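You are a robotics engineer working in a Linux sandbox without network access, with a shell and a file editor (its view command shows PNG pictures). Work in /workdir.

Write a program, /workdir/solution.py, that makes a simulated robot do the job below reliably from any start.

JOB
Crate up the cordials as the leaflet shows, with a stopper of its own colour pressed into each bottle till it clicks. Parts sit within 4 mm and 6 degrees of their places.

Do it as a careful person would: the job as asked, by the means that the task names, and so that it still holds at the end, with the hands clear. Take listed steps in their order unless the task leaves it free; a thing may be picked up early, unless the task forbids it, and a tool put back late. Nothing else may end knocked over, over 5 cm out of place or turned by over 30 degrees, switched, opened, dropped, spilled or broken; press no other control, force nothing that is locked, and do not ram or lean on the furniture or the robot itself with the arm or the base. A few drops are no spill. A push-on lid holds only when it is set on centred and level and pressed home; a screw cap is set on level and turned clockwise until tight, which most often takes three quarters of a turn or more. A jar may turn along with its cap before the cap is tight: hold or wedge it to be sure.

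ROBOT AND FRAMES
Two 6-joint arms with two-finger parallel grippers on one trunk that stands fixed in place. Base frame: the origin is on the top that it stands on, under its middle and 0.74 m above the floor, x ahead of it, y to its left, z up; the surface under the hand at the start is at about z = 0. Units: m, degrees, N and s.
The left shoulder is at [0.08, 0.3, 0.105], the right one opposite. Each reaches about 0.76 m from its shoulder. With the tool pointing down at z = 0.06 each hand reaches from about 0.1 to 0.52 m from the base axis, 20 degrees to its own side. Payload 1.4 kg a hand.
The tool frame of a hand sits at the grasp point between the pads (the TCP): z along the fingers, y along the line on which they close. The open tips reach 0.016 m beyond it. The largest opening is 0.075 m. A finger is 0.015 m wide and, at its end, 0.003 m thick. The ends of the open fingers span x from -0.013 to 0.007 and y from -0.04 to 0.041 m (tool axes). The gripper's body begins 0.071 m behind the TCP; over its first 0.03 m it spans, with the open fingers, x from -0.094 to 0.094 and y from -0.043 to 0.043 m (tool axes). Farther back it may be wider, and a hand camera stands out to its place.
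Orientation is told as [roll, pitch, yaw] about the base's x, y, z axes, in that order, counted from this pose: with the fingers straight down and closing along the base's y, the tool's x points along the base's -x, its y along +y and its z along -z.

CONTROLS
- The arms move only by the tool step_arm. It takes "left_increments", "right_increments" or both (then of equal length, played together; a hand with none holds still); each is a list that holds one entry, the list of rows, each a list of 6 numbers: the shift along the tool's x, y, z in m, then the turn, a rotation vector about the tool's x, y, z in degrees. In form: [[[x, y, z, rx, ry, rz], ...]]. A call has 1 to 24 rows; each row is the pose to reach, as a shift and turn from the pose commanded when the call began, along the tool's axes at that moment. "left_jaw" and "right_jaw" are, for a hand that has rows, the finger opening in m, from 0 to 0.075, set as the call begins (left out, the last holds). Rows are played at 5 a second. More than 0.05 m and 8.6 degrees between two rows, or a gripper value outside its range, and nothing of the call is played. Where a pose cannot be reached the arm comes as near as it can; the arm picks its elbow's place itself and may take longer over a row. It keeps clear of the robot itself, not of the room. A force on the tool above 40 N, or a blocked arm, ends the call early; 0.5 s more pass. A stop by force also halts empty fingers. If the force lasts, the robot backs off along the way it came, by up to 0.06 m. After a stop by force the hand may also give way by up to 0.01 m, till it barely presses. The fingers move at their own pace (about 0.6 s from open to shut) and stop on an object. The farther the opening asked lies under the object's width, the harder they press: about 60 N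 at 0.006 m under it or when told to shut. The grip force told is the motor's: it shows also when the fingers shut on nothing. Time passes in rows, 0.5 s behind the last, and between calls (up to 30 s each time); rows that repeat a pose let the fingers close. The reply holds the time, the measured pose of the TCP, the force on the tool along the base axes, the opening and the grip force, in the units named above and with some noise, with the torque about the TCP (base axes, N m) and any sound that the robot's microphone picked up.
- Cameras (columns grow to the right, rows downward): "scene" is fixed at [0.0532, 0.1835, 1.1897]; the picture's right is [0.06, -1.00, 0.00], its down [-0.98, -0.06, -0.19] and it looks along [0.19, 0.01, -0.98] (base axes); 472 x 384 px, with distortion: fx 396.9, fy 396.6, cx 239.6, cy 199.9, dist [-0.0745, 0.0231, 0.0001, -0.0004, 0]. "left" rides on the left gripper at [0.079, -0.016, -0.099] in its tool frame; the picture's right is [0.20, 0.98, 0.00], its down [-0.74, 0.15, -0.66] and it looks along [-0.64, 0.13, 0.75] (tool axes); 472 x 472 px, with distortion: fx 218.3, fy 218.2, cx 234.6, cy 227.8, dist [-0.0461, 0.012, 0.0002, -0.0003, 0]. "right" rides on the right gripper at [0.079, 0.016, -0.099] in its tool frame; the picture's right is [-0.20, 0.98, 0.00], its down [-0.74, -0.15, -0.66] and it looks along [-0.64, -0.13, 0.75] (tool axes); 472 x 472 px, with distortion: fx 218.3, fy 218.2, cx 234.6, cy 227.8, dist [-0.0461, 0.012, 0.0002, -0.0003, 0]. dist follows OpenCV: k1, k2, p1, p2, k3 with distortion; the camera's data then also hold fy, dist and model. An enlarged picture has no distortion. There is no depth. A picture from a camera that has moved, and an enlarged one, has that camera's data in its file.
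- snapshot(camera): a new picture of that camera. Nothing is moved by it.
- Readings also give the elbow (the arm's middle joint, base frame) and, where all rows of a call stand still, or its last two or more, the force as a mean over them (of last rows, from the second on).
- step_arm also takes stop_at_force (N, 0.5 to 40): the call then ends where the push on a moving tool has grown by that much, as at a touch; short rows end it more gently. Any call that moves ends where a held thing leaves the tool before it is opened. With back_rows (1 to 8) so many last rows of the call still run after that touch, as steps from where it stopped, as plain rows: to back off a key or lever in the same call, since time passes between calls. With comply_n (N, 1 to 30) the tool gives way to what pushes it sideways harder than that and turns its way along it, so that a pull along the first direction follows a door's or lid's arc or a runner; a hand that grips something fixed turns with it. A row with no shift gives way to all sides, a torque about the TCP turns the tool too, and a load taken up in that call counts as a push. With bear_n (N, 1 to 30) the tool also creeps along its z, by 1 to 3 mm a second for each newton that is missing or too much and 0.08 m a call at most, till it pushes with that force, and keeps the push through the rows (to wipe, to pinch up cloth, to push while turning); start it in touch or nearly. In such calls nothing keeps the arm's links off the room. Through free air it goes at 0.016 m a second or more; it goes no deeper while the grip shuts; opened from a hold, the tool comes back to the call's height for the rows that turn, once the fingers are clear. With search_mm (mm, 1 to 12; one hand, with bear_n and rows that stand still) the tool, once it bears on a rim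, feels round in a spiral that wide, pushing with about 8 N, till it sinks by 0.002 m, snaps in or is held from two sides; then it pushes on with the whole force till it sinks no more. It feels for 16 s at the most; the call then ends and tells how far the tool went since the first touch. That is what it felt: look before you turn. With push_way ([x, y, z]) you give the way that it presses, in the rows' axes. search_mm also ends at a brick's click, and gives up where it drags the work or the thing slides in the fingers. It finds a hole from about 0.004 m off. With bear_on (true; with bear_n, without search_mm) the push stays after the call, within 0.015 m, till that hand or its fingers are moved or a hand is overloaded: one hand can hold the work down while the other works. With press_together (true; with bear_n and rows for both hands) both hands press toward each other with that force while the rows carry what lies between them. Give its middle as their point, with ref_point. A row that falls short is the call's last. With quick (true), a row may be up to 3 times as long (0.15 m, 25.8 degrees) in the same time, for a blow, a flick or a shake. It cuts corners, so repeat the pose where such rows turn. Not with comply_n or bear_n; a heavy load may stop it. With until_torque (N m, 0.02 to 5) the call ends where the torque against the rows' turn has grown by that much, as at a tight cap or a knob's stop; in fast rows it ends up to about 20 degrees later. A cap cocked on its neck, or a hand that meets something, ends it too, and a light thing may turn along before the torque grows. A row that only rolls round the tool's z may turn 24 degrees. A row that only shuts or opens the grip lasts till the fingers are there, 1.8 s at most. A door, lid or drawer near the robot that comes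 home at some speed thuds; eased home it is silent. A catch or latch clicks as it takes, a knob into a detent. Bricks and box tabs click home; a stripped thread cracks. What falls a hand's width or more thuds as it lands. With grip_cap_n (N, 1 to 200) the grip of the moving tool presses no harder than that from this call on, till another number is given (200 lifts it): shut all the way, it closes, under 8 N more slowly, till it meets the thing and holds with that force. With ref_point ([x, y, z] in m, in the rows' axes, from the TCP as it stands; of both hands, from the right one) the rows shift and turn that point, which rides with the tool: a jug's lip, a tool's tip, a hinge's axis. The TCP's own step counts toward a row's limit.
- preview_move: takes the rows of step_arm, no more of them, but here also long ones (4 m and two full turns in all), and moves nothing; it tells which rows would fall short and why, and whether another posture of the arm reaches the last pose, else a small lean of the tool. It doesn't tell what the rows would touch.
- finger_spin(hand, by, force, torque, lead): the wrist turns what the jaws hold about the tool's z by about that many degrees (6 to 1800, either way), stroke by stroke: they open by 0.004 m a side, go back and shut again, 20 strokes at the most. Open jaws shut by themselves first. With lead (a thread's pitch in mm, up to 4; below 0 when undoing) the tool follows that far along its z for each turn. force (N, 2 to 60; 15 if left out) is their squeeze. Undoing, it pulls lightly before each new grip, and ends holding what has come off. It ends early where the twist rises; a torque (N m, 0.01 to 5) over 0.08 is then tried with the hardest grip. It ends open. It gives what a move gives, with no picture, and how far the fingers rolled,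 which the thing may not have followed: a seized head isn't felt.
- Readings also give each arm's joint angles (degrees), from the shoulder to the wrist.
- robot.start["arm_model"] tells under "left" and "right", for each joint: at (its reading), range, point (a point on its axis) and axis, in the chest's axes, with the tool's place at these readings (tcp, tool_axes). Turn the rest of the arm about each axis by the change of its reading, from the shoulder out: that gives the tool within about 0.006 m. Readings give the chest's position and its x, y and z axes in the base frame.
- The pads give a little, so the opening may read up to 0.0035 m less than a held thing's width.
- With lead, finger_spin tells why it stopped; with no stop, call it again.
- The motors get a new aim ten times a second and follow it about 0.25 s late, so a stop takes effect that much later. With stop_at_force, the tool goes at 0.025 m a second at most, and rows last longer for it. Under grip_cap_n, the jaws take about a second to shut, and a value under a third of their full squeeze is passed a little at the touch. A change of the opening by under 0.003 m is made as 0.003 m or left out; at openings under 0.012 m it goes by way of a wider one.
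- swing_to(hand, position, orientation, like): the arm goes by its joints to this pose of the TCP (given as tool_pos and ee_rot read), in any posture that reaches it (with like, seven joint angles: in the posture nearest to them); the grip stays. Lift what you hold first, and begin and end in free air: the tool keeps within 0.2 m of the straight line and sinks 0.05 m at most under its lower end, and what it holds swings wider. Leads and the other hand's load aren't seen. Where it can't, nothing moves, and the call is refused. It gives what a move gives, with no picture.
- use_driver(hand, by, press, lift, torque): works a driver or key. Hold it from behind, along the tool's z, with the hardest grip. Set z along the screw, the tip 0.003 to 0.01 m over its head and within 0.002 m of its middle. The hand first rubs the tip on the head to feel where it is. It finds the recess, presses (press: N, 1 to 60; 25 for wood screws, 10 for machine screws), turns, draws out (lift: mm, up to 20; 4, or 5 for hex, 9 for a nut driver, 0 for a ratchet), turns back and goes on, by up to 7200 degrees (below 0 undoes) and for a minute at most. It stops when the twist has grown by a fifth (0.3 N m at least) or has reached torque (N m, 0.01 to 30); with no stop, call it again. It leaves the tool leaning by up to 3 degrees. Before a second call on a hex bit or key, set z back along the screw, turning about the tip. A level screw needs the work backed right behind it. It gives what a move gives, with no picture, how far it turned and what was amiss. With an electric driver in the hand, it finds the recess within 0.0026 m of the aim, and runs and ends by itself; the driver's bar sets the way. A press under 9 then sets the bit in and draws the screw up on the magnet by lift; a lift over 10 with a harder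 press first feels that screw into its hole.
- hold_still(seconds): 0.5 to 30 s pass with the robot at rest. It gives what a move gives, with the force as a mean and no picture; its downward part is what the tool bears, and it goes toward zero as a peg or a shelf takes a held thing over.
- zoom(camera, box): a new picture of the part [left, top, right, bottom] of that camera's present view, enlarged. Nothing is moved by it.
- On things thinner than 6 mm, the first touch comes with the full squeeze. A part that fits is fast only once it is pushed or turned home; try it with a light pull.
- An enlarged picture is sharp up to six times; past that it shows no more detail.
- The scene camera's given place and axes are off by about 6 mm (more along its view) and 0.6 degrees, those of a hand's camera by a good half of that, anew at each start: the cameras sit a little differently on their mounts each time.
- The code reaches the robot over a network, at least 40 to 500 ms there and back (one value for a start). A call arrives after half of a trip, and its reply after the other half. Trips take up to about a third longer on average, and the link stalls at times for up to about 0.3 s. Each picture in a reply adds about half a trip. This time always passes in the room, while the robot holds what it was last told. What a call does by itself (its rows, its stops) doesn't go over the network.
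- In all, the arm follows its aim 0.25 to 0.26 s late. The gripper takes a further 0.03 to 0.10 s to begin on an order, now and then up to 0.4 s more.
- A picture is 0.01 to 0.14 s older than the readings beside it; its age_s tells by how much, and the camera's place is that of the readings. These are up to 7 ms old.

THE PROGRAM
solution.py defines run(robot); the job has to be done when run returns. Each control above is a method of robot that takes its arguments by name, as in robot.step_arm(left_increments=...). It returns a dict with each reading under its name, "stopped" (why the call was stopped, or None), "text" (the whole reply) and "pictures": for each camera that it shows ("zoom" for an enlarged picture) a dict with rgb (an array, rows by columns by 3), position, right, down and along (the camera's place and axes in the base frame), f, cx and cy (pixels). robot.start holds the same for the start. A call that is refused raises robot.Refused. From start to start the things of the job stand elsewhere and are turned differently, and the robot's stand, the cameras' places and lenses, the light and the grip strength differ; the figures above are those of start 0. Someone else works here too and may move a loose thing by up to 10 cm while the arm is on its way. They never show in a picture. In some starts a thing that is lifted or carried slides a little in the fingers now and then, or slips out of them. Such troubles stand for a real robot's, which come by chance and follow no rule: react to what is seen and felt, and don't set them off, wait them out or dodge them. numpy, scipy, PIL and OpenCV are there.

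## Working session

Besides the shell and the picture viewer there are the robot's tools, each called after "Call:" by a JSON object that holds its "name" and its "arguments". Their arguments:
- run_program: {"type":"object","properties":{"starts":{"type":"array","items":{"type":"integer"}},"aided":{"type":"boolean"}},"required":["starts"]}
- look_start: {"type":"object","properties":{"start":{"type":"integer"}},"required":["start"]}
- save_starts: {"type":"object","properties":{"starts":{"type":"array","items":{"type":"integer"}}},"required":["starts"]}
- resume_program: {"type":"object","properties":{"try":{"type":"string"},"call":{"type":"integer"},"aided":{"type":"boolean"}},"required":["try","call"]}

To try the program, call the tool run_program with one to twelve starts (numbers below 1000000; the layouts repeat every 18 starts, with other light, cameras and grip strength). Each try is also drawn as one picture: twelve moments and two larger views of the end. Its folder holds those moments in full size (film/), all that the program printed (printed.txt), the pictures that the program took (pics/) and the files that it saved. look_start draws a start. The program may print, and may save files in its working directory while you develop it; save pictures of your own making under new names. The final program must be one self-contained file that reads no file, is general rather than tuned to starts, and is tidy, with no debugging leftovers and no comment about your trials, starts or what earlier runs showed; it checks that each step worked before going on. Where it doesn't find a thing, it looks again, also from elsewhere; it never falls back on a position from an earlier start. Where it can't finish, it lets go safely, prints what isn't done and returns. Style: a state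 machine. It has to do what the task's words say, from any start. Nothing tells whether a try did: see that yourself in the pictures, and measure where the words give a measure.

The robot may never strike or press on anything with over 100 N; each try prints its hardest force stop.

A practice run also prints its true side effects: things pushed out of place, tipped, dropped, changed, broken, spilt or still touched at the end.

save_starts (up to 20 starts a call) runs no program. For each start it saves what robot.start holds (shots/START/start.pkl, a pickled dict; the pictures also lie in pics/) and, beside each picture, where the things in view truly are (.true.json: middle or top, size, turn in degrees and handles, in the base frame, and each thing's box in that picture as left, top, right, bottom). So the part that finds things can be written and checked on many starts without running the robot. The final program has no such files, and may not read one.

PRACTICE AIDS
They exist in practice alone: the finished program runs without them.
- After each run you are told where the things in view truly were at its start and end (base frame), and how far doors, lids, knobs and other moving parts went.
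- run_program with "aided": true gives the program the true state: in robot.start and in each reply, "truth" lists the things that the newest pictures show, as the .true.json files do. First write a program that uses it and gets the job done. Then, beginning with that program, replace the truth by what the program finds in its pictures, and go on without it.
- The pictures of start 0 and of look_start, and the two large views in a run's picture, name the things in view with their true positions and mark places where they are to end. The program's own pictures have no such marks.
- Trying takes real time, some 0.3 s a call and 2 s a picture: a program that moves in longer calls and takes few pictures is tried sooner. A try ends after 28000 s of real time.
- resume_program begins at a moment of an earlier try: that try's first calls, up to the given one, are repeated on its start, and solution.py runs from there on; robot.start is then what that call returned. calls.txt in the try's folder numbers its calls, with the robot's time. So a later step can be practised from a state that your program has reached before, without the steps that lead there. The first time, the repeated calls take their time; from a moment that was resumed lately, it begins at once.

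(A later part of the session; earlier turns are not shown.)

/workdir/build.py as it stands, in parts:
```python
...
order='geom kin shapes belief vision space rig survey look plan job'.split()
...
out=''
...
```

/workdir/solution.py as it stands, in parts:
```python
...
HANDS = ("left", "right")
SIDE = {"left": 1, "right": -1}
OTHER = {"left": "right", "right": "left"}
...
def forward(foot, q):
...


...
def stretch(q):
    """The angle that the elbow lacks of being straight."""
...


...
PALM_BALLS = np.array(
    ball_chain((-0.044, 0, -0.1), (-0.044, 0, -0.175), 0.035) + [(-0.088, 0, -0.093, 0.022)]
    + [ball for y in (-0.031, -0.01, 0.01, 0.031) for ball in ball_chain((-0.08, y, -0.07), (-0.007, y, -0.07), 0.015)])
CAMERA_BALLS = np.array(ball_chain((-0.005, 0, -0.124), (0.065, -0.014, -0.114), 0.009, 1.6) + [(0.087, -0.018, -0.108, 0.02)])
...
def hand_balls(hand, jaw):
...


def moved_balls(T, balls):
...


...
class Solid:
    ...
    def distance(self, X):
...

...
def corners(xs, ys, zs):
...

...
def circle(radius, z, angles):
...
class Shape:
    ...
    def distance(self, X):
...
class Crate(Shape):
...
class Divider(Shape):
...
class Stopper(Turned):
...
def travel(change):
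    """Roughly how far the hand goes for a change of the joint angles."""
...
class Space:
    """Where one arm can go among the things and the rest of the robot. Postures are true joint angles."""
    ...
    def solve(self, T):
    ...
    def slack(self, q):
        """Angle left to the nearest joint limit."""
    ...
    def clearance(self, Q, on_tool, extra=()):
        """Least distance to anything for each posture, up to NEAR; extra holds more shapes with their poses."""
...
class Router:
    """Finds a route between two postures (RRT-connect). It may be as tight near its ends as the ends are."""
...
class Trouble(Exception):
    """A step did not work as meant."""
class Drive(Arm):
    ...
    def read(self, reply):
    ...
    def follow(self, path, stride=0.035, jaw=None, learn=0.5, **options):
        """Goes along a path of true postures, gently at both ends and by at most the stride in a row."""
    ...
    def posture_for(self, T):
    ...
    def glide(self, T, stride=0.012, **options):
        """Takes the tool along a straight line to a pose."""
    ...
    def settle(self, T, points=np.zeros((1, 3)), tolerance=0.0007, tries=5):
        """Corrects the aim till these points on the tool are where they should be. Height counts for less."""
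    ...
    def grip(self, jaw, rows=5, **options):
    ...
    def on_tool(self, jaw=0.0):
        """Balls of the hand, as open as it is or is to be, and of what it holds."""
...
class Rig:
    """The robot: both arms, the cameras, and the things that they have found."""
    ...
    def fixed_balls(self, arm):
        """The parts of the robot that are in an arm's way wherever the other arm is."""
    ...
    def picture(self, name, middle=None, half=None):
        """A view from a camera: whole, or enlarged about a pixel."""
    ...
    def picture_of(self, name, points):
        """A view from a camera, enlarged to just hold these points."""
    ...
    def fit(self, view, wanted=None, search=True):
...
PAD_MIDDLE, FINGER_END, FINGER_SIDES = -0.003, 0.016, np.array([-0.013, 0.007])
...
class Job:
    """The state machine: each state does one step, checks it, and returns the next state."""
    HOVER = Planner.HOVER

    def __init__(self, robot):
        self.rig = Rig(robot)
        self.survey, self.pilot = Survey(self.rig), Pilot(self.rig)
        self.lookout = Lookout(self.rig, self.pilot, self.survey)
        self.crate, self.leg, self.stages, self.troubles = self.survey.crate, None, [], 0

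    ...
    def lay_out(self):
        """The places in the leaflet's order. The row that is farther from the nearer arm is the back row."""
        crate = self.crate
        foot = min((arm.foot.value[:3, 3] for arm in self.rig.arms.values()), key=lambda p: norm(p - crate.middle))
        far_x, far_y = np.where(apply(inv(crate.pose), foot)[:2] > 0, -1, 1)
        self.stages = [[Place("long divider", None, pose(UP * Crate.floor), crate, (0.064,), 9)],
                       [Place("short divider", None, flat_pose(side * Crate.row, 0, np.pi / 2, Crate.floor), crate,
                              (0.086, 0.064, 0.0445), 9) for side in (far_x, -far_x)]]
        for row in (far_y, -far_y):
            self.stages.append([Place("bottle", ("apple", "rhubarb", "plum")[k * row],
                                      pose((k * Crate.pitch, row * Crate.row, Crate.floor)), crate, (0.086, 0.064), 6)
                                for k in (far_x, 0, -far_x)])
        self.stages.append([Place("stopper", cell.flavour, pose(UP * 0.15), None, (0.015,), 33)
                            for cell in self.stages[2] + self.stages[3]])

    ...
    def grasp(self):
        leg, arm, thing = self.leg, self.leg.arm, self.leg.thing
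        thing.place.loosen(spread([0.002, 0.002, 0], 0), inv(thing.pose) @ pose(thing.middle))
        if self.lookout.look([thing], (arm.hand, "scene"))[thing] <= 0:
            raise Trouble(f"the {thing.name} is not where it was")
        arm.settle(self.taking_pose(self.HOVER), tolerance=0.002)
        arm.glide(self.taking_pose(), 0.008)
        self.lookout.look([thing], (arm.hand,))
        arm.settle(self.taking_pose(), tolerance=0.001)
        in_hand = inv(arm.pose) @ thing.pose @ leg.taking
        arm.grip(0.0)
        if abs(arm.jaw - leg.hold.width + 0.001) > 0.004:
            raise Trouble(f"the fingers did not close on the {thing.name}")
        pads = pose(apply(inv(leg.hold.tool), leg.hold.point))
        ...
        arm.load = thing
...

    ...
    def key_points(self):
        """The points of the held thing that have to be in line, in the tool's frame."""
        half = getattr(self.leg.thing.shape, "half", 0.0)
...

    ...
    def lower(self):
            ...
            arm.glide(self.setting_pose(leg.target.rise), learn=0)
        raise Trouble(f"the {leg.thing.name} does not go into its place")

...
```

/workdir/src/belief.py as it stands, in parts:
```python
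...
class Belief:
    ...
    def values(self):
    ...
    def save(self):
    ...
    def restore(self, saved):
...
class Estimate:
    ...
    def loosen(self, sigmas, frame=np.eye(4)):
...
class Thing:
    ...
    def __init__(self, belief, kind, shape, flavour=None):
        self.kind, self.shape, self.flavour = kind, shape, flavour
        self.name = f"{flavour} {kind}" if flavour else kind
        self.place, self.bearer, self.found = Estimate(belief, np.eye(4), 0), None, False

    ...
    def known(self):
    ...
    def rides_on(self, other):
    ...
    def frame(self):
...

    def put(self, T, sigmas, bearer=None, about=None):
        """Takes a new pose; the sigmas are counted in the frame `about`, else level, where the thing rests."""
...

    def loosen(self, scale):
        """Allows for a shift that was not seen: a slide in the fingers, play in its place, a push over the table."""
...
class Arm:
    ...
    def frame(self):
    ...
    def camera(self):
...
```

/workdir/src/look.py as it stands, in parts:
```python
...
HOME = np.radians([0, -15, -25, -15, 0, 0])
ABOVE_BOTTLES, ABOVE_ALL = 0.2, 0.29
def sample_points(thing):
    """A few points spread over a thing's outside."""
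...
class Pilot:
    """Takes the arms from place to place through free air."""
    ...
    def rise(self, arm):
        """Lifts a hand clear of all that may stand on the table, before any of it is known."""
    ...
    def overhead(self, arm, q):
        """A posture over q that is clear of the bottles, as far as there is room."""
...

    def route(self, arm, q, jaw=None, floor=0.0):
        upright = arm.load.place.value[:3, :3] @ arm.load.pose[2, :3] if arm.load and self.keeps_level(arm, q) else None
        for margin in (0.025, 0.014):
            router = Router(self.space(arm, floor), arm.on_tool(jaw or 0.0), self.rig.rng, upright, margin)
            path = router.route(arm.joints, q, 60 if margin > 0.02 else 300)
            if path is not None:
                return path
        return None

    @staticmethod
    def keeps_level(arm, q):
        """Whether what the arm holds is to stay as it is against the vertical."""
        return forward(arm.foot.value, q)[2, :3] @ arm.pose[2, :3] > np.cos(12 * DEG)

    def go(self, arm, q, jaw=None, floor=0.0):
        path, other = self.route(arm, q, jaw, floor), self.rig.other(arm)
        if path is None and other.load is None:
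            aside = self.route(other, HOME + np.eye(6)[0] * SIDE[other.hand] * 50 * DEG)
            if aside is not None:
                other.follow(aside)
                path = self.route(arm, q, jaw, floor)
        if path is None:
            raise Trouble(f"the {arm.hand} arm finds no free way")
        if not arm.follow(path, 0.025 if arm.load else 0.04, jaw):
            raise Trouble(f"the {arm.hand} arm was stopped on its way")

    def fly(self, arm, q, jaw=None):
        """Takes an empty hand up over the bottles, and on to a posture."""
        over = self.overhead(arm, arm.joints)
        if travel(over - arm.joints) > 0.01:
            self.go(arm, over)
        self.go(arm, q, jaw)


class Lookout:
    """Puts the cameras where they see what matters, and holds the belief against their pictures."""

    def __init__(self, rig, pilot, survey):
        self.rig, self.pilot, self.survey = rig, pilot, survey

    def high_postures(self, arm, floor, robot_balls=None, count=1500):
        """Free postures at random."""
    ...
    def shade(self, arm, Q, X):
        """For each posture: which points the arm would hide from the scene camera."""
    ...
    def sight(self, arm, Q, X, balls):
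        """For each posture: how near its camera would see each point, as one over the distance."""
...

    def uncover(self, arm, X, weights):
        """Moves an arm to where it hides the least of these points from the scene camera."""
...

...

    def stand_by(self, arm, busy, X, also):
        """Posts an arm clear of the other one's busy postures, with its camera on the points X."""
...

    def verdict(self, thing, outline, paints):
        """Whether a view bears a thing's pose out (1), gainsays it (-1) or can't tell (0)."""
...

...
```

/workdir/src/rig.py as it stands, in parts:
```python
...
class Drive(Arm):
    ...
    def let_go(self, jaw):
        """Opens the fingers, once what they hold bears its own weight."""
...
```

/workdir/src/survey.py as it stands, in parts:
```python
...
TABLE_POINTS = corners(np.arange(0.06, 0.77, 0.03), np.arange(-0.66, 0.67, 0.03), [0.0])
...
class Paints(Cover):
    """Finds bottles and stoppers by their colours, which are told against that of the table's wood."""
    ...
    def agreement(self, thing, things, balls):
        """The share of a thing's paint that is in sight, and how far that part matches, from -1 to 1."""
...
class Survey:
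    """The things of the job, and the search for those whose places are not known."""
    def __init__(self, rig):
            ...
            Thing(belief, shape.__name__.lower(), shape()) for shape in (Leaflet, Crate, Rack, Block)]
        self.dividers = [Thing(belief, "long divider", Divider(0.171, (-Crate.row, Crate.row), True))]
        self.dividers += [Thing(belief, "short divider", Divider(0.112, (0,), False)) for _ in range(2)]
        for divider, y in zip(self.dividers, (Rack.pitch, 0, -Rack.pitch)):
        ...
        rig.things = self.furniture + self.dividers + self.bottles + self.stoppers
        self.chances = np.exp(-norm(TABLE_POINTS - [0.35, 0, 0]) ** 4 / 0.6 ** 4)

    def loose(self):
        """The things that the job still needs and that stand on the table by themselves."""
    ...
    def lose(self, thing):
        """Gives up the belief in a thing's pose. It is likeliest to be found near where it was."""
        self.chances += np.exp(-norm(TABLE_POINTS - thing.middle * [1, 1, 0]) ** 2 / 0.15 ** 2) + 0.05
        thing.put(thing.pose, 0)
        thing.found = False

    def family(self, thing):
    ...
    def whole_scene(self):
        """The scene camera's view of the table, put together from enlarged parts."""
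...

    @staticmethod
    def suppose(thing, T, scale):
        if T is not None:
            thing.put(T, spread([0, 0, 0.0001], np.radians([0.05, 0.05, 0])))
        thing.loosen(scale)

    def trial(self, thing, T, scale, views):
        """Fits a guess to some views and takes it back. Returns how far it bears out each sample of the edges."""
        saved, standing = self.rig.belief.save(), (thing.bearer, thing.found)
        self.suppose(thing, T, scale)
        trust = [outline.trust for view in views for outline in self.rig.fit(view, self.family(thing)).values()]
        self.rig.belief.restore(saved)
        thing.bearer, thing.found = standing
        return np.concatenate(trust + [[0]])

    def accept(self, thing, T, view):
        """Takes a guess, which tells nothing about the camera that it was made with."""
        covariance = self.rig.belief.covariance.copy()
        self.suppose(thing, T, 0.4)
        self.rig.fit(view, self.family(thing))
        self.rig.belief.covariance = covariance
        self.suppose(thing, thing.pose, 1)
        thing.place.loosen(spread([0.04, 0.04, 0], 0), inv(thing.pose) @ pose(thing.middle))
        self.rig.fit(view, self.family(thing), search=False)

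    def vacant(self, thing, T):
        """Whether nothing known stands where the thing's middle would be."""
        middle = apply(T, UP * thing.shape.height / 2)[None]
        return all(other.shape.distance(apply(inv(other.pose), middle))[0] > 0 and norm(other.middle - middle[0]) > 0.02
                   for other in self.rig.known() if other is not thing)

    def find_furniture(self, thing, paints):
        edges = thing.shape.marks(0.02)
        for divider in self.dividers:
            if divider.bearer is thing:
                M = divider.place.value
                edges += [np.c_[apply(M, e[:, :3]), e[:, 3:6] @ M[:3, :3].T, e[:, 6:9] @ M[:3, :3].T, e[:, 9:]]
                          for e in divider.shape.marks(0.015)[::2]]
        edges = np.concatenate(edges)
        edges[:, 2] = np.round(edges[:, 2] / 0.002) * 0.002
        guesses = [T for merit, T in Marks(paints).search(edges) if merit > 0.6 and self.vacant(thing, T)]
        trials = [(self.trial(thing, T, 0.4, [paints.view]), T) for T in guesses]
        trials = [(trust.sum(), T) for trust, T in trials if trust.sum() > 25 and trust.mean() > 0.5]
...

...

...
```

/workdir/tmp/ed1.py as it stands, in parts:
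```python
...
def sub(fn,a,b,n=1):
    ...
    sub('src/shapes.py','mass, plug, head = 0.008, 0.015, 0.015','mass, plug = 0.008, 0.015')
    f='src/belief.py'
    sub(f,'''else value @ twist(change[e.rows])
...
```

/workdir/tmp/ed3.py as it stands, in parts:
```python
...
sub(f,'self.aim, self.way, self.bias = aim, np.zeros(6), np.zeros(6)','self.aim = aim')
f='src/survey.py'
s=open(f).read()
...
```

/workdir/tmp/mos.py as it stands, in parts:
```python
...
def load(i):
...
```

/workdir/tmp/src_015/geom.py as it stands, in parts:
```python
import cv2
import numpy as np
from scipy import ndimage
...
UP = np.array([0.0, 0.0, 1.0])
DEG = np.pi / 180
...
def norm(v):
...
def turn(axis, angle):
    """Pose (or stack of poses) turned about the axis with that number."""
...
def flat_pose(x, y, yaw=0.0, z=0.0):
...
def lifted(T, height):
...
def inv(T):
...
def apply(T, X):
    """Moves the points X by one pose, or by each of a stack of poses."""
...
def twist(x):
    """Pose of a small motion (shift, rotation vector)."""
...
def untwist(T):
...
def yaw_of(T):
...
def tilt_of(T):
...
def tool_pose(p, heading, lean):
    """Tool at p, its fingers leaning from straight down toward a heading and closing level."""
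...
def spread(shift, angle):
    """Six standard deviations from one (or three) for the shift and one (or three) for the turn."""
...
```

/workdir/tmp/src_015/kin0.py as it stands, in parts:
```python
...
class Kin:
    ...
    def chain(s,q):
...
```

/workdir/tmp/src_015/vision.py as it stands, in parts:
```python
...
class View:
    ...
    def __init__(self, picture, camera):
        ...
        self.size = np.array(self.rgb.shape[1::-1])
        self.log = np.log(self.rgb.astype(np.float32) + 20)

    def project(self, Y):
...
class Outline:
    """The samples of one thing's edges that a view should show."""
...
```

```bash
cd /workdir; cat > tmp/ed4.py <<'E'
from ed1 import sub
f='src/vision.py'
sub(f,'''        self.log = np.log(self.rgb.astype(np.float32) + 20)
''','''
    @cached_property
    def log(self):
        return np.log(self.rgb.astype(np.float32) + 20)
''')
sub('src/geom.py','import cv2\n','from copy import copy\nfrom functools import cached_property\n\nimport cv2\n')
f='src/survey.py'
s=open(f).read()
a=s.index('    @staticmethod\n    def suppose'); b=s.index('    def find_furniture')
s=s[:a]+'''    @staticmethod
    def suppose(thing, T, scale):
        thing.put(T, spread([0, 0, 0.0001], np.radians([0.05, 0.05, 0])), thing.bearer)
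        thing.loosen(scale)

    def trial(self, thing, T, scale, views):
        """Fits a guess to some views and takes it back. Returns the trust in each sample, and the fitted pose."""
        saved, found = self.rig.belief.save(), thing.found
        self.suppose(thing, T, scale)
        trust = [outline.trust for view in views for outline in self.rig.fit(view, self.family(thing)).values()]
        T, thing.found = thing.pose, found
        self.rig.belief.restore(saved)
        return np.concatenate(trust + [[0]]), T

    @staticmethod
    def likenesses(thing):
        """Other poses in which a bottle or stopper on the table would look much the same from afar."""
        shape, T = thing.shape, thing.pose
        if thing.bearer or thing.kind != "stopper" and T[2, 2] > 0.9:
            return []
        if thing.kind == "bottle":
            return [pose(apply(T, UP * 0.0695)) @ turn(2, np.pi) @ pose(-apply(T, UP * 0.0695)) @ T]
        head = UP * 0.022
        poses = [turn(2, yaw) @ rest for rest in shape.rests for yaw in np.arange(12 if abs(rest[2, 2]) < 0.9 else 1) * np.pi / 6]
        return [pose((apply(T, head) - apply(M, head)) * [1, 1, 0]) @ M for M in poses]

    def accept(self, thing, T, view):
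        """Takes a guess, which tells nothing about the camera that it was made with."""
        covariance = self.rig.belief.covariance.copy()
        self.suppose(thing, T, 0.4)
        self.rig.fit(view, self.family(thing))
        self.rig.belief.covariance = covariance
        self.suppose(thing, thing.pose, 1)
        thing.place.loosen(spread([0.04, 0.04, 0], 0), inv(thing.pose) @ pose(thing.middle))
        self.rig.fit(view, self.family(thing), search=False)
        self.unproven.add(thing)

    def vacant(self, thing, T):
        """Whether nothing known stands where the thing's middle would be, and it was not lost from just there."""
        middle = apply(T, UP * thing.shape.height / 2)[None]
        if any(name == thing.name and norm(place - middle[0]) < 0.012 for name, place in self.refuted):
            return False
        return all(other.shape.distance(apply(inv(other.pose), middle))[0] > 0 and norm(other.middle - middle[0]) > 0.02
                   for other in self.rig.known() if other is not thing)

'''+s[b:]
open(f,'w').write(s)
sub(f,'trials = [(self.trial(thing, T, 0.4, [paints.view]), T) for T in guesses]','trials = [(self.trial(thing, T, 0.4, [paints.view])[0], T) for T in guesses]')
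sub(f,'''/ 0.6 ** 4)
''','''/ 0.6 ** 4)
        self.unproven, self.refuted = set(), []
''')
sub(f,'''        thing.put(thing.pose, 0)
''','''        self.refuted += [(thing.name, thing.middle)] * (thing in self.unproven)
        self.unproven.discard(thing)
        thing.put(thing.pose, 0)
''')
f='src/look.py'
s=open(f).read()
a=s.index('    def route(self, arm'); b=s.index('class Lookout')
s=s[:a]+'''    def route(self, arm, q, jaw=None, floor=0.0):
        upright = arm.load.place.value[:3, :3] @ arm.load.pose[2, :3] if arm.load and self.keeps_level(arm, q) else None
        for margin in (0.025, 0.014):
            router = Router(self.space(arm, floor), arm.on_tool(jaw or 0.0), self.rig.rng, upright, margin)
            path = router.route(arm.joints, q, 60 if margin > 0.02 else 300)
            if path is not None:
                return path
        return None

    @staticmethod
    def keeps_level(arm, q):
        """Whether what the arm holds is to stay as it is against the vertical."""
        return forward(arm.foot.value, q)[2, :3] @ arm.pose[2, :3] > np.cos(12 * DEG)

    def go(self, arm, q, jaw=None):
        path, other = self.route(arm, q, jaw), self.rig.other(arm)
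        if path is None and other.load is None:
            aside = self.route(other, HOME + np.eye(6)[0] * SIDE[other.hand] * 50 * DEG)
            if aside is not None:
                other.follow(aside)
                path = self.route(arm, q, jaw)
        if path is None:
            raise Trouble(f"the {arm.hand} arm finds no free way")
        arm.follow(path, 0.025 if arm.load else 0.04, jaw)

    def climb(self, arm):
        """Takes an empty hand up over the bottles."""
        over = self.overhead(arm, arm.joints)
        if travel(over - arm.joints) > 0.01:
            self.go(arm, over)

    def fly(self, arm, q, jaw=None):
        self.climb(arm)
        self.go(arm, q, jaw)


'''+s[b:]
s=s.replace('self.rig, self.pilot, self.survey = rig, pilot, survey','self.rig, self.pilot, self.survey = rig, pilot, survey\n        self.fixes = dict.fromkeys(HANDS, 0)')
a=s.index('    def uncover'); b=s.index('    def stand_by')
s=s[:a]+'''    def uncover(self, arm):
        """Moves an arm to where it hides the least from the scene camera."""
        grid = np.meshgrid(range(-120, 121, 15), (-45, -30, -15, 0), (-40, -20, 0, 20))
        swivel, shoulder, elbow = (angles.ravel() * DEG for angles in grid)
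        Q = np.c_[swivel, shoulder, elbow, np.clip(-60 * DEG - shoulder - elbow, -2, -0.15), np.zeros((len(swivel), 2))]
        Q = Q[self.pilot.space(arm, ABOVE_ALL - 0.02).clearance(Q, arm.on_tool()) > 0.025]
        if len(Q):
            hides = self.shade(arm, Q, TABLE_POINTS) @ self.survey.chances / self.survey.chances.sum()
            routes = (self.pilot.route(arm, q, floor=self.floor) for q in Q[np.argsort(hides + 0.01 * travel(Q - arm.joints))[:4]])
            path = next((path for path in routes if path is not None), None)
            if path is not None:
                arm.follow(path, 0.04)

    @property
    def floor(self):
        """The height over which no thing can be in the way that has not been found."""
        return (ABOVE_BOTTLES if self.survey.leaflet.found else ABOVE_ALL - 0.02) - 0.02

    def tour(self, arm, count):
        """Looks at the table from postures that are unlike each other, which also tells the errors of the arm."""
        rig, survey = self.rig, self.survey
        Q = self.high_postures(arm, self.floor + 0.02, count=4000)
        apart, balls = np.full(len(Q), 1.0), rig.other(arm).balls()
        for _ in range(count if len(Q) else 0):
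            things = [thing for thing in rig.known() if thing.kind not in ("leaflet", "rack")]
            X, weights = [thing.middle for thing in things], [1 + 4 * (thing in survey.unproven) for thing in things]
            if survey.missing():
                X += list(TABLE_POINTS[rig.rng.choice(len(TABLE_POINTS), 30, p=survey.chances / survey.chances.sum())])
                weights += [0.5 if self.fixes[arm.hand] < 3 else 2] * 30
            worth = self.sight(arm, Q, np.array(X), balls) @ weights
            k = np.argmax(np.sqrt(worth / worth.max()) * apart - 0.05 * travel(Q - arm.joints))
            apart = np.minimum(apart, norm((Q - Q[k]) * [0.8, 0.8, 0.8, 0.8, 1, 0.7]))
            path = self.pilot.route(arm, Q[k], floor=self.floor)
            if path is not None:
                arm.follow(path, 0.04)
                paints = self.watch(rig.picture(arm.hand), arm.hand)
                if paints and survey.missing():
                    survey.search(paints)

    def hunt(self):
        """Looks for all that is missing, with the scene camera and with those of the free hands."""
        survey, arms = self.survey, [arm for arm in self.rig.arms.values() if not arm.load]
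        sought = set(survey.missing())
        for attempt in range(4):
            if attempt == 2:
                survey.refuted.clear()
            for step in (self.pilot.climb, self.uncover):
                for arm in arms:
                    step(arm)
            survey.search(self.watch(survey.whole_scene(), "scene"))
            for arm in arms:
                if self.fixes[arm.hand] < 5 or survey.missing() or survey.unproven and attempt:
                    self.tour(arm, 3 if self.fixes[arm.hand] >= 5 else 7)
            for thing in survey.loose():
                if thing.found and thing in sought and survey.likenesses(thing):
                    self.check(thing)
            sought = set(survey.missing())
            if not sought and min(self.fixes.values()) >= 5:
                return

'''+s[b:]
a=s.index('    def verdict')
s=s[:a]+'''    def verdict(self, thing, outlines, paints):
        """Whether a view bears a thing's pose out (1), gainsays it (-1) or can't tell (0)."""
        if thing.flavour:
            seen, match = paints.agreement(thing, self.rig.known(), self.rig.balls())
            return 0 if seen < 0.25 else 1 if match > 0.2 else -1 if match < -0.2 else 0
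        trust = np.concatenate([o.trust for t, o in outlines.items() if t.rides_on(thing) and not t.flavour] + [[]])
        return 0 if len(trust) < 15 else 1 if trust.mean() > 0.45 else -1 if trust.mean() < 0.3 else 0

    def watch(self, view, camera):
        """Holds the loose things against a wide view. Returns its paints, unless the camera could not be placed."""
        rig, survey, saved = self.rig, self.survey, self.rig.belief.save()
        outlines, paints = rig.fit(view), Paints(view, rig)
        verdicts = {thing: self.verdict(thing, outlines, paints) for thing in survey.loose() if thing.found}
        if camera in HANDS:
            if sum(verdicts.values()) < 2 and self.fixes[camera] < 3:
                rig.belief.restore(saved)
                return None
            self.fixes[camera] += 1
            survey.unproven -= {thing for thing, verdict in verdicts.items() if verdict > 0}
        for thing, verdict in verdicts.items():
            if verdict < 0:
                self.check(thing)
        return paints

    def check(self, thing):
        """Takes a closer look at a loose thing, and loses it where that does not bear it out."""
        verdicts = self.look([thing], [name for name in CAMERAS if self.fixes.get(name, 1)], thorough=True)[thing]
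        if min(verdicts, default=0) < 0 and sum(verdicts) <= 0:
            self.survey.lose(thing)

    def all_in_place(self, cameras):
        """Whether the loose things still are where they were."""
        missing = len(self.survey.missing())
        for name in cameras:
            self.watch(self.rig.picture(name), name)
        return len(self.survey.missing()) == missing

    def close_views(self, things, cameras, X):
        rig, views = self.rig, []
        for name in cameras:
            lens = rig.lenses[name]
            ahead = X[apply(inv(lens.camera()[0]), X)[:, 2] > 0.03]
            shown = [len(Outline(lens, part, rig.known(), rig.balls()).edge) for thing in things for part in self.survey.family(thing)]
            if len(ahead) and max(shown) >= 6:
                views.append(rig.picture_of(name, (ahead[:, None] + corners(*[(-0.014, 0.014)] * 3)).reshape(-1, 3)))
        return views

    def better_pose(self, thing, views, fits, thorough):
        """A pose, beyond the doubt that there was, which the views bear out clearly better; or None."""
        def merit(trust):
            return (trust - 0.25).sum()

        trust = np.concatenate([o.trust for outlines in fits for t, o in outlines.items() if t.rides_on(thing)] + [[0]])
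        guesses = [(T, 0.3) for T in self.survey.likenesses(thing)] if thorough else []
        guesses += [(thing.pose, 1)] if trust.mean() < 0.6 else []
        trials = [self.survey.trial(thing, T, scale, views) for T, scale in guesses]
        best, T = max(trials, key=lambda trial: merit(trial[0]), default=(trust, None))
        return T if merit(best) > max(1.2 * merit(trust), 0) + 3 else None

    def look(self, things, cameras, X=None, thorough=False):
        """Fits the belief to enlarged pictures of some things. Returns the verdicts on each and on what bears it."""
        rig, X = self.rig, np.concatenate([sample_points(thing) for thing in things]) if X is None else X
        views = self.close_views(things, cameras, X)
        things = list(dict.fromkeys([thing.root for thing in things] + things))
        for thing in things:
            thing.loosen(0.15)
        saved, fits = rig.belief.save(), [rig.fit(view) for view in views]
        for thing in things:
            T = self.better_pose(thing, views, fits, thorough)
            if T is not None:
                T = inv(thing.bearer.pose) @ T if thing.bearer else T
                rig.belief.restore(saved)
                self.survey.suppose(thing, thing.bearer.pose @ T if thing.bearer else T, 0.5)
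                saved, fits = rig.belief.save(), [rig.fit(view) for view in views]
        paints = [Paints(view, rig) for view in views]
        return {thing: [self.verdict(thing, *shown) for shown in zip(fits, paints)] for thing in things}
'''
open(f,'w').write(s)
E
PYTHONPATH=tmp ./py tmp/ed4.py
cat > src/plan.py <<'E'
from look import *

# ---------------------------------------------------------------- choosing how to move a thing

HOVER = 0.035


class Hold:
    """A way to hold a thing: a point of it, which lies so far down the pads, and the lean of the tool against it."""

    def __init__(self, point, depth, lean, width, gap, price=0.0, heading=0):
        self.point, self.width, self.opening = np.array(point, float), width, min(width + 2 * gap, 0.075)
        self.tool = tool_pose(point, heading * DEG, lean * DEG) @ pose((-PAD_MIDDLE, 0, -depth))
        self.price = price + (min(abs(lean), 60) / 45) ** 2


def holds_for(thing):
    """The holds of a thing, and the turns about its own z that leave it the same."""
    shape, leans = thing.shape, (-40, -25, -12, 0, 10, 20, 28, 36, 44, 52, 60)
    if isinstance(shape, Crate):
        walls = [((0, s * 0.061, 0.074), 0.008, 0) for s in (-1, 1)]
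        walls += [((s * 0.0915, y, 0.074), 0.01, 90) for s in (-1, 1) for y in (-0.028, 0.028)]
        return [Hold(point, -0.002, lean, width, 0.01, 0, heading + flip)
                for point, width, heading in walls for flip in (0, 180) for lean in leans], np.zeros(1)
    if isinstance(shape, Divider):
        places = (0, -0.058, 0.058) if shape.half > 0.07 else (-0.022, 0.022, -0.034, 0.034)
        return [Hold((x, 0, shape.height - down), 0, lean, 0.004, 0.009, 12 * abs(x))
                for x in places for down in (0.006, 0.02) for lean in leans], np.array([0, np.pi])
    if isinstance(shape, Bottle):
        holds = [Hold((0, 0, 0.153), 0, lean, 0.028, 0.014) for lean in leans + (70, 80)]
        holds += [Hold((0, 0, 0.075), 0.002, lean, 0.052, 0.012, 1) for lean in (-75, 62, 75, 90, 105)]
    else:
        holds = []
        for lean in leans + (-55, -70, -90, 70, 90, 115, 140, 180, -130):
            drop = (0.007 * np.cos(lean * DEG) + (FINGER_SIDES - PAD_MIDDLE) * np.sin(lean * DEG)).max()
            height = shape.plug + 0.0005 + drop if abs(lean) <= 60 else 0.022
            holds.append(Hold((0, 0, height), FINGER_END - 0.007, lean, 0.03, 0.011))
    return holds, np.arange(36) * np.pi / 18


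class Spot:
    """A pose for a thing, counted from what bears it there. On its way down the thing meets guides at the entries."""

    def __init__(self, local, bearer=None, entries=(0.014,), price=0.0):
        self.local, self.bearer, self.entries, self.price = local, bearer, entries, price
        self.rise = entries[0] + 0.006

    @property
    def pose(self):
        return self.bearer.pose @ self.local if self.bearer else self.local


def spot_of(thing):
    """The spot where a thing is now."""
    in_crate = thing.bearer is not None and thing.bearer.kind == "crate"
    return Spot(thing.place.value, thing.bearer, (Divider.height if in_crate else 0.015,))


class Leg:
    """One arm takes a thing from one spot to another. At each, the hold is turned about the thing's z."""

    def __init__(self, thing, way, source, target, turns, price):
        self.thing, (self.arm, self.hold), self.source, self.target = thing, way, source, target
        self.taking, self.setting, self.price = *turn(2, turns), price
        self.planned, self.failures = source.pose, 0


class Planner:
    """Finds the cheapest chain of legs that brings a thing to its goal, by way of free spots on the table."""
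    LEG_PRICE = 3.0

    def __init__(self, rig, thing):
        self.rig, self.thing = rig, thing
        self.holds, self.spins = holds_for(thing)
        self.others = [other for other in rig.known() if not other.rides_on(thing)]
        self.spaces = {arm: Space(arm, self.others, rig.fixed_balls(arm), rig.FAR_X) for arm in rig.arms.values()}

    @cached_property
    def ways(self):
        return [(arm, hold) for arm in self.spaces for hold in self.holds if self.fits(arm, hold)]

    def fits(self, arm, hold):
        """Whether the hand, but for its fingers, keeps off the thing that it holds, and all of it off what rides on that."""
        balls = moved_balls(self.thing.pose @ hold.tool, hand_balls(arm.hand, hold.opening))
        palm = balls[:len(PALM_BALLS) + len(CAMERA_BALLS)]
        return all(part.gap(palm if part is self.thing else balls) > 0.003
                   for part in self.rig.known() if part.rides_on(self.thing))

    def prices(self, arm, hold, spot):
        """The price of having the tool at a spot, for each turn of the hold about the thing."""
        space, tools = self.spaces[arm], spot.pose @ turn(2, self.spins) @ hold.tool
        Q = space.solve(lifted(tools[:, None], np.array([0, 0.3, 1]) * max(spot.rise, HOVER)))
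        prices, ok = np.full(len(tools), np.inf), ~np.isnan(Q).any((1, 2))
        if ok.any():
            Q = Q[ok]
            room = space.clearance(Q.reshape(-1, 6), hand_balls(arm.hand, hold.opening)).reshape(-1, 3).min(1)
            strain = (np.maximum(1 - space.slack(Q).min(1) / (12 * DEG), 0) ** 2
                      + np.maximum(1 - stretch(Q).min(1) / (35 * DEG), 0) ** 2)
            awkward = 0.5 * Q[:, 0, 4] ** 2 + 0.1 * Q[:, 0, 5] ** 2
            prices[ok] = np.where(room > 0.001, 4 * np.maximum(1 - room / 0.014, 0) ** 2 + 4 * strain + awkward, np.inf)
        return prices

    def table(self, spot):
        """Prices for each way of holding (rows) and each turn (columns)."""
        return np.array([self.prices(*way, spot) for way in self.ways])

    def room(self, T):
        """How near the thing would come to any other at this pose."""
        balls = moved_balls(T, self.thing.shape.balls)
        return min(other.gap(balls) for other in self.others)

    def free_spots(self, count, rests):
        """Spots on the table with room about them."""
        rng, spots = self.rig.rng, []
        for _ in range(40 * count if rests else 0):
            T = flat_pose(rng.uniform(0.14, 0.52), rng.uniform(-0.5, 0.5), rng.uniform(-np.pi, np.pi))
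            T = T @ rests[len(spots) % len(rests)]
            room = self.room(T)
            inside = any(other.kind in ("crate", "rack") and norm((other.pose - T)[:2, 3]) < 0.1 for other in self.others)
            if room > 0.025 and not inside:
                spots.append(Spot(T, price=self.LEG_PRICE + 2 * max(1 - room / 0.07, 0)))
            if len(spots) == count:
                break
        return spots

    def first_leg(self, goal):
        """The first leg of the cheapest chain, or None. Its price is that of the whole chain."""
        source, spots, tables = spot_of(self.thing), [goal], [self.table(goal)]
        if np.isinf(tables[0]).all():
            return None
        start, own = self.table(source), np.array([hold.price for _, hold in self.ways])
        rests = self.thing.shape.rests[:3:2] if source.pose[2, 2] < 0.9 else self.thing.shape.rests[:1]
        for batch in range(5):
            least = np.array([table.min(1) for table in tables])
            onward = np.r_[0, np.full(len(spots) - 1, np.inf)]
            for _ in range(3):
                by_way = (least + onward[:, None]).min(0) + own
                onward[1:] = (least + by_way).min(1)[1:] + [spot.price for spot in spots[1:]]
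            totals = start.min(1) + own + least + onward[:, None]
            if totals.min() < 5 + 3 * batch or not rests or np.isinf(start).all():
                break
            more = self.free_spots(12, rests)
            spots, tables = spots + more, tables + [self.table(spot) for spot in more]
        if np.isinf(totals.min()):
            return None
        k, way = np.unravel_index(totals.argmin(), totals.shape)
        turns = self.spins[[start[way].argmin(), tables[k][way].argmin()]]
        return Leg(self.thing, self.ways[way], source, spots[k], turns, totals.min())

    def redirect(self, leg, spots):
        """Aims a leg at the cheapest of these spots, for the thing as it truly lies in the fingers."""
        hold = copy(leg.hold)
        hold.tool = inv(self.thing.place.value)
        prices = np.array([self.prices(leg.arm, hold, spot) + spot.price for spot in spots])
        if np.isinf(prices).all():
            raise Trouble(f"the {self.thing.name} can't be set down as it is held")
        k, spin = np.unravel_index(prices.argmin(), prices.shape)
        leg.target, leg.setting = spots[k], turn(2, self.spins[spin])
E
cat > tmp/ed5.py <<'E'
from ed1 import sub
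sub('src/belief.py','''    def put(self, T''','''    def gap(self, balls):
        return (self.shape.distance(apply(inv(self.pose), balls[:, :3])) - balls[:, 3]).min()

    def put(self, T''')
E
PYTHONPATH=tmp ./py tmp/ed5.py
cat > src/job.py <<'E'
from plan import *

# ---------------------------------------------------------------- the job


class Place(Spot):
    """Where a part belongs, and the part once it is there."""

    def __init__(self, kind, flavour, local, bearer, entries):
        super().__init__(local, bearer, entries)
        self.kind, self.flavour, self.thing, self.reseats = kind, flavour, None, 0
        self.name = f"{flavour} {kind}" if flavour else kind

    def seats(self, thing):
        """Whether a thing is seen to sit in this place."""
        T, leeway = inv(self.pose) @ thing.pose, 1 + 0.3 * self.reseats
        shift = apply(T, UP * thing.shape.height / 2) - UP * thing.shape.height / 2
        return norm(shift[:2]) < 0.004 * leeway and shift[2] < 0.003 * leeway and tilt_of(T) < 5 * DEG


class Job:
    """The state machine: each state does one step, checks it, and returns the next state."""
    MOST_TROUBLES, MOST_LEGS = 9, 80
    MOST_PUSH = {"long divider": 9, "short divider": 9, "bottle": 5, "stopper": 5}
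    SNAP_PUSH = 36

    def __init__(self, robot):
        self.rig = Rig(robot)
        self.survey, self.pilot = Survey(self.rig), Pilot(self.rig)
        self.lookout = Lookout(self.rig, self.pilot, self.survey)
        self.crate, self.crate_home, self.crate_drawn = self.survey.crate, None, False
        self.stages, self.leg, self.legs, self.troubles = [], None, 0, 0

    def run(self):
        state = self.prepare
        while state:
            try:
                state = state()
            except Trouble as trouble:
                print(f"Trouble: {trouble}.")
                self.troubles += 1
                state = self.recover if self.troubles < self.MOST_TROUBLES else self.give_up

    # -- getting to know the table

    def prepare(self):
        for arm in self.rig.arms.values():
            self.pilot.rise(arm)
        return self.search

    def search(self):
        crate_sought = not self.crate.found
        self.lookout.hunt()
        if crate_sought and self.crate.found:
            self.crate_home, self.crate_drawn = self.crate.pose, False
            self.stages = self.stages or self.lay_out()
        missing = [thing.name for thing in self.survey.missing() if thing.kind != "stopper"]
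        if missing:
            raise Trouble("not found: " + ", ".join(missing))
        if self.leg and self.leg.arm.load:
            Planner(self.rig, self.leg.thing).redirect(self.leg, [self.leg.target])
            self.post_other_arm(self.leg.arm.joints)
            return self.carry
        return self.choose

    def lay_out(self):
        """The places in the leaflet's order. The row that is farther from the nearer arm is the back row."""
        crate = self.crate
        foot = min((arm.foot.value[:3, 3] for arm in self.rig.arms.values()), key=lambda p: norm(p - crate.middle))
        far_x, far_y = np.where(apply(inv(crate.pose), foot)[:2] > 0, -1, 1)
        wall, slot = Crate.height - Crate.floor, Divider.height - Divider.slot_end
        stages = [[Place("long divider", None, pose(UP * Crate.floor), crate, (wall,))],
                  [Place("short divider", None, flat_pose(side * Crate.row, 0, np.pi / 2, Crate.floor), crate,
                         (Divider.height, wall, slot)) for side in (far_x, -far_x)]]
        for row in (far_y, -far_y):
            stages.append([Place("bottle", ("apple", "rhubarb", "plum")[k * row],
                                 pose((k * Crate.pitch, row * Crate.row, Crate.floor)), crate, (Divider.height, wall))
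                           for k in (far_x, 0, -far_x)])
        return stages + [[Place("stopper", cell.flavour, pose(UP * 0.1505), None, (Stopper.plug,))
                          for cell in stages[2] + stages[3]]]

    def places(self):
        return [place for stage in self.stages for place in stage]

    # -- choosing the next move

    def candidates(self, place):
        """The parts that may go into a place: one that is there already, else all of its kind that are left."""
        used = [other.thing for other in self.places()]
        things = [thing for thing in self.rig.known() if thing.name == place.name and thing not in used]
        return [thing for thing in things if norm((thing.pose - place.pose)[:3, 3]) < 0.025] or things

    def best_leg(self, place):
        legs = [Planner(self.rig, thing).first_leg(place) for thing in self.candidates(place)]
        return min(filter(None, legs), key=lambda leg: leg.price, default=None)

    def crate_leg(self):
        """A short pull on the crate that brings the dividers' places within easy reach, where they are not."""
        crate, now = self.crate, self.crate.pose
        places = [place for place in self.stages[0] + self.stages[1] if not place.thing]

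        def price(T):
            crate.place.value = T
            legs = [self.best_leg(place) for place in places]
            crate.place.value = now
            return sum(max(leg.price - 3, 0) if leg else 30 for leg in legs)

        least, best, planner = price(now) - 2.5, None, Planner(self.rig, crate)
        shifts = np.r_[np.zeros((1, 3)), circle(0.037, 0, np.radians([180, 135, -135, 90, -90]))]
        for T in [pose(shift) @ self.crate_home @ turn(2, yaw * DEG) for yaw in (0, 12, -12, 23, -23) for shift in shifts]:
            way = [now @ twist(untwist(inv(now) @ T) * share) for share in (0.35, 0.7, 1)]
            if least > 0 and min(map(planner.room, way)) > min(0.012, planner.room(now) - 0.002):
                cost = price(T)
                leg = planner.first_leg(Spot(T)) if cost < least else None
                if leg and cost + max(leg.price - 4, 0) < least:
                    least, best = cost + max(leg.price - 4, 0) - 0.3, leg
        return best

    def choose(self):
        for cell, mouth in zip(self.stages[2] + self.stages[3], self.stages[4]):
            mouth.bearer = cell.thing
        wanting = next(filter(None, ([place for place in stage if not place.thing] for stage in self.stages)), None)
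        self.leg, self.legs = None, self.legs + 1
        if not wanting:
            return self.inspect
        if self.legs > self.MOST_LEGS:
            return self.give_up
        if "divider" in wanting[0].kind and not self.crate_drawn:
            self.leg = self.crate_leg()
            self.crate_drawn = self.leg is None
        for place in wanting:
            self.leg = self.leg or self.best_leg(place)
        if not self.leg:
            for thing in self.candidates(wanting[0]):
                if thing.bearer is None:
                    self.survey.lose(thing)
            raise Trouble(f"no way to bring a {wanting[0].name} to its place")
        return self.approach

    # -- taking a thing

    def taking_pose(self, height=0.0):
        return lifted(self.leg.thing.pose @ self.leg.taking @ self.leg.hold.tool, height)

    def setting_pose(self, height=0.0):
        leg = self.leg
        tool = inv(leg.thing.place.value) if leg.arm.load else leg.hold.tool
        return lifted(leg.target.pose @ leg.setting @ tool, height)

    def target_points(self):
        target, reach = self.leg.target, 0.02 if self.leg.thing.kind == "stopper" else 0.04
        return apply(target.pose, corners((-reach, reach), (-reach, reach), target.rise + np.array([-reach, reach]) / 2))

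    def post_other_arm(self, *postures):
        """Has the other arm watch the target, clear of these postures and of the way on from the last of them."""
        leg, arm = self.leg, self.leg.arm
        goal = arm.posture_for(self.setting_pose(leg.target.rise))
        busy = np.r_[postures, np.linspace(postures[-1], goal, 5)]
        self.lookout.stand_by(self.rig.other(arm), busy, self.target_points(), sample_points(leg.thing))

    def approach(self):
        leg, arm = self.leg, self.leg.arm
        hover = arm.posture_for(self.taking_pose(HOVER))
        over = self.pilot.overhead(arm, hover)
        self.post_other_arm(arm.joints, over, hover)
        self.pilot.fly(arm, over, leg.hold.opening)
        if not self.lookout.all_in_place(("scene", arm.hand)):
            return self.search
        if self.has_moved():
            return self.choose
        self.pilot.go(arm, hover)
        return self.reach

    def has_moved(self):
        """Whether the thing is no longer as the leg was planned for."""
        change = untwist(inv(self.leg.planned) @ self.leg.thing.pose)
        return norm(change[:3]) > 0.012 or norm(change[3:]) > 12 * DEG

    def reach(self):
        """From just above the thing, makes sure of it and puts the fingers round it."""
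        arm, thing = self.leg.arm, self.leg.thing
        if sum(self.lookout.look([thing], (arm.hand, "scene"), thorough=True)[thing]) <= 0:
            self.survey.lose(thing.root)
            raise Trouble(f"the {thing.name} is not where it was")
        if self.has_moved():
            return self.choose
        arm.settle(self.taking_pose(HOVER), tolerance=0.002)
        arm.glide(self.taking_pose(), 0.008)
        if sum(self.lookout.look([thing], (arm.hand,))[thing]) < 0 or norm(arm.miss(self.taking_pose(), UP * 0)) > 0.008:
            raise Trouble(f"the {thing.name} is not between the fingers")
        arm.settle(self.taking_pose(), tolerance=0.001)
        return self.grasp

    def grasp(self):
        arm, thing, hold = self.leg.arm, self.leg.thing, self.leg.hold
        pads = pose(apply(inv(hold.tool), hold.point))
        off = untwist(inv(arm.pose @ pads) @ self.taking_pose() @ pads) * [1, 0, 1, 0, 1, 0]
        arm.grip(0.0)
        if abs(arm.jaw - hold.width + 0.001) > min(0.005, 0.45 * hold.width):
            raise Trouble(f"the fingers did not close on the {thing.name}")
        thing.put(arm.pose @ pads @ twist(off) @ inv(pads) @ inv(hold.tool),
                  spread([0.0015, 0.0003, 0.0015], np.radians([0.7, 2, 0.7])), arm, arm.pose @ pads)
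        arm.load, arm.held_width, self.rig.heard = thing, arm.jaw, ""
        return self.draw if thing is self.crate else self.lift

    def draw(self):
        """Draws the crate over the table."""
        arm, rim = self.leg.arm, apply(self.crate.place.value, corners((-0.09, 0.09), (0,), (Crate.height,)))
        for _ in range(3):
            arm.glide(self.setting_pose(), 0.006)
            self.lookout.look([self.crate], (arm.hand, "scene"))
            if norm(arm.miss(self.setting_pose(), rim)).max() < 0.004:
                break
        self.leg.target = Spot(flat_pose(*self.crate.pose[:2, 3], yaw_of(self.crate.pose)))
        self.crate_drawn = True
        return self.release

    def lift(self):
        """Lifts the held thing clear of the spot that it is at, and checks how it is held."""
        leg, arm, thing = self.leg, self.leg.arm, self.leg.thing
        spot = min((leg.source, leg.target), key=lambda spot: norm((spot.pose - thing.pose)[:2, 3]))
        lack = (spot.pose - thing.pose)[2, 3] + spot.rise + 0.006
        arm.glide(lifted(arm.pose, np.clip(lack, 0.002, 0.1)), 0.008, push=0, learn=0)
        if sum(self.lookout.look([thing], (arm.hand, "scene"))[thing]) < 0:
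            raise Trouble(f"the {thing.name} is not seen in the fingers")
        return self.carry if self.lookout.all_in_place(("scene",)) and self.crate.found else self.search

    # -- setting a thing down

    def carry(self):
        leg, arm = self.leg, self.leg.arm
        planner, shape = Planner(self.rig, leg.thing), leg.thing.shape
        if leg.failures < 3:
            planner.redirect(leg, [leg.target])
        else:
            planner.redirect(leg, [leg.source] + planner.free_spots(24, shape.rests[:1] + shape.rests[1:3][-1:]))
        postures = self.pilot.space(arm).solve(self.setting_pose(leg.target.rise + np.array([0.012, 0.006, 0])))
        self.pilot.go(arm, postures[np.isnan(postures[:, 0]).argmin()])
        return self.align

    def key_points(self):
        """The points of the held thing that have to be in line, in the tool's frame."""
        half = getattr(self.leg.thing.shape, "half", 0.0)
        return apply(self.leg.thing.place.value, [(-half, 0, 0), (half, 0, 0)])

    def height(self):
        """How far the held thing is above its target."""
        return self.leg.arm.miss(self.setting_pose(), self.key_points())[:, 2].mean()

    def align(self):
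        """Measures the held thing against its target, and corrects till it is right above it."""
        leg, arm, bearer = self.leg, self.leg.arm, self.leg.target.bearer
        if bearer is None and not self.lookout.all_in_place((arm.hand,)):
            return self.search
        for _ in range(4):
            X = np.r_[sample_points(leg.thing), self.target_points()]
            verdicts = self.lookout.look([leg.thing] + [bearer] * bool(bearer), (arm.hand, OTHER[arm.hand], "scene"), X)
            if bearer and sum(verdicts[bearer]) + sum(verdicts[bearer.root]) <= 0:
                self.survey.lose(bearer.root)
                return self.search
            miss = arm.miss(self.setting_pose(leg.target.rise), self.key_points())
            if norm(miss[:, :2]).max() > 0.025:
                raise Trouble(f"the {leg.thing.name} is far off its target")
            arm.settle(self.setting_pose(leg.target.rise), self.key_points())
            if norm(miss).max() < 0.003:
                break
        return self.lower

    def lower(self):
        """Lowers the held thing step by step. Where it is held up, it is pushed a little and wriggled."""
        leg, arm = self.leg, self.leg.arm
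        plugging = leg.thing.kind == "stopper" and leg.target.bearer is not None
        wanted, stuck, seat = self.height(), 0, 0.007 if plugging else 0.003
        while stuck < 9 and self.height() > -0.008:
            height = self.height()
            stuck = stuck + 1 if height - wanted > 0.005 else 0
            if stuck and height < seat:
                arm.glide(self.setting_pose(height - 0.002), learn=0, push=min(4 + 3 * leg.thing.shape.mass, 400 * leg.thing.shape.mass))
                return self.press if plugging else self.release
            if stuck:
                wanted, wriggle = height - 0.007, circle(0.003 * (stuck > 1), 0, np.array([2.4 * stuck]))[0]
                push = min(0.12 * stuck ** 2, self.MOST_PUSH[leg.thing.kind])
                arm.glide(pose(wriggle) @ self.setting_pose(wanted), 0.006, learn=0, push=push)
            else:
                wanted = min(wanted, height + 0.002)
                entry = max(entry for entry in (*leg.target.entries, 0.0, -1.0) if entry - 0.004 < wanted)
                wanted = max(wanted - 0.024, min(entry + 0.003, wanted - 0.005)) if entry >= 0 else wanted - 0.005
                arm.glide(self.setting_pose(wanted), 0.006, learn=0.5 * (wanted > leg.target.entries[0]), push=0)
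        raise Trouble(f"the {leg.thing.name} does not go into its place")

    def press(self):
        """Presses a stopper harder and harder till it snaps in."""
        arm, T = self.leg.arm, self.setting_pose(self.height())
        try:
            for push in np.arange(8, self.SNAP_PUSH + 1, 2.0):
                if not self.rig.heard:
                    arm.glide(T, learn=0, push=push)
        except Trouble:
            if arm.lost_load:
                raise
        return self.release

    def release(self):
        leg, arm, thing = self.leg, self.leg.arm, self.leg.thing
        arm.let_go(leg.hold.opening)
        thing.bearer = leg.target.bearer
        self.survey.suppose(thing, leg.target.pose @ leg.setting, 0.6)
        arm.glide(lifted(arm.pose, HOVER), 0.01, learn=0)
        return self.verify

    def verify(self):
        arm, thing, target = self.leg.arm, self.leg.thing, self.leg.target
        if sum(self.lookout.look([thing], (arm.hand, OTHER[arm.hand], "scene"), thorough=True)[thing]) < 0:
            self.survey.lose(thing)
            raise Trouble(f"the {thing.name} is not seen where it was set down")
        if isinstance(target, Place):
            if thing.kind == "stopper" and not self.rig.heard:
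                raise Trouble(f"the {thing.name} did not click")
            if thing.kind != "stopper" and not target.seats(thing):
                target.reseats += 1
                raise Trouble(f"the {thing.name} does not sit right")
            target.thing, self.troubles = thing, 0
        return self.choose

    # -- when a step has failed

    def recover(self):
        """Goes on with what is still held, else frees the hand."""
        leg = self.leg
        if leg is None:
            return self.search
        arm, leg.failures = leg.arm, leg.failures + 1
        if arm.load and not arm.lost_load and arm.load is not self.crate:
            return self.lift
        dropped = arm.load
        if dropped:
            self.survey.lose(dropped)
        arm.let_go(max(leg.hold.opening, arm.jaw))
        arm.glide(lifted(arm.pose, 0.025), 0.01, learn=0)
        self.pilot.climb(arm)
        if dropped:
            return self.trace
        return self.search if self.survey.missing() else self.choose

    def trace(self):
        """Looks whether what has slipped out came down on the leg's target or source."""
        leg, thing = self.leg, self.leg.thing
        for spot, turned in ((leg.target, leg.setting), (leg.source, leg.taking)):
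            if spot.bearer:
                thing.bearer = spot.bearer
                self.survey.suppose(thing, spot.pose @ turned, 1)
                if sum(self.lookout.look([thing], CAMERAS)[thing]) > 0:
                    return self.choose
                thing.bearer, thing.found = None, False
        return self.search

    # -- the end

    def withdraw(self):
        for arm in self.rig.arms.values():
            self.pilot.fly(arm, HOME + np.eye(6)[0] * SIDE[arm.hand] * 15 * DEG)

    def inspect(self):
        self.withdraw()
        verdicts = self.lookout.look([place.thing for place in self.places()], CAMERAS)
        for place in self.places():
            if sum(verdicts[place.thing]) < 0:
                place.thing = None
        return self.report

    def give_up(self):
        """Sets down what is held right where it is, and takes the hands away."""
        try:
            for arm in self.rig.arms.values():
                wanted = arm.pose
                while arm.load and not arm.lost_load and (arm.pose - wanted)[2, 3] < 0.007:
                    wanted = lifted(wanted, -0.005)
                    arm.glide(wanted, learn=0, push=0)
                if arm.load:
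                    self.survey.lose(arm.load)
                    arm.let_go(self.leg.hold.opening)
                    self.pilot.rise(arm)
            self.withdraw()
        except Trouble as trouble:
            print(f"Trouble: {trouble}.")
        return self.report

    def report(self):
        undone = [place.name for place in self.places() if not place.thing] if self.stages else ["everything"]
        print("Not done: " + ", ".join(undone) + "." if undone else "The crate is packed and all bottles are stoppered.")


def run(robot):
    Job(robot).run()
E
./py build.py; ./py -m pyflakes solution.py 2>&1 | head
```

```text
2401 lines
python3.13: No module named pyflakes
```

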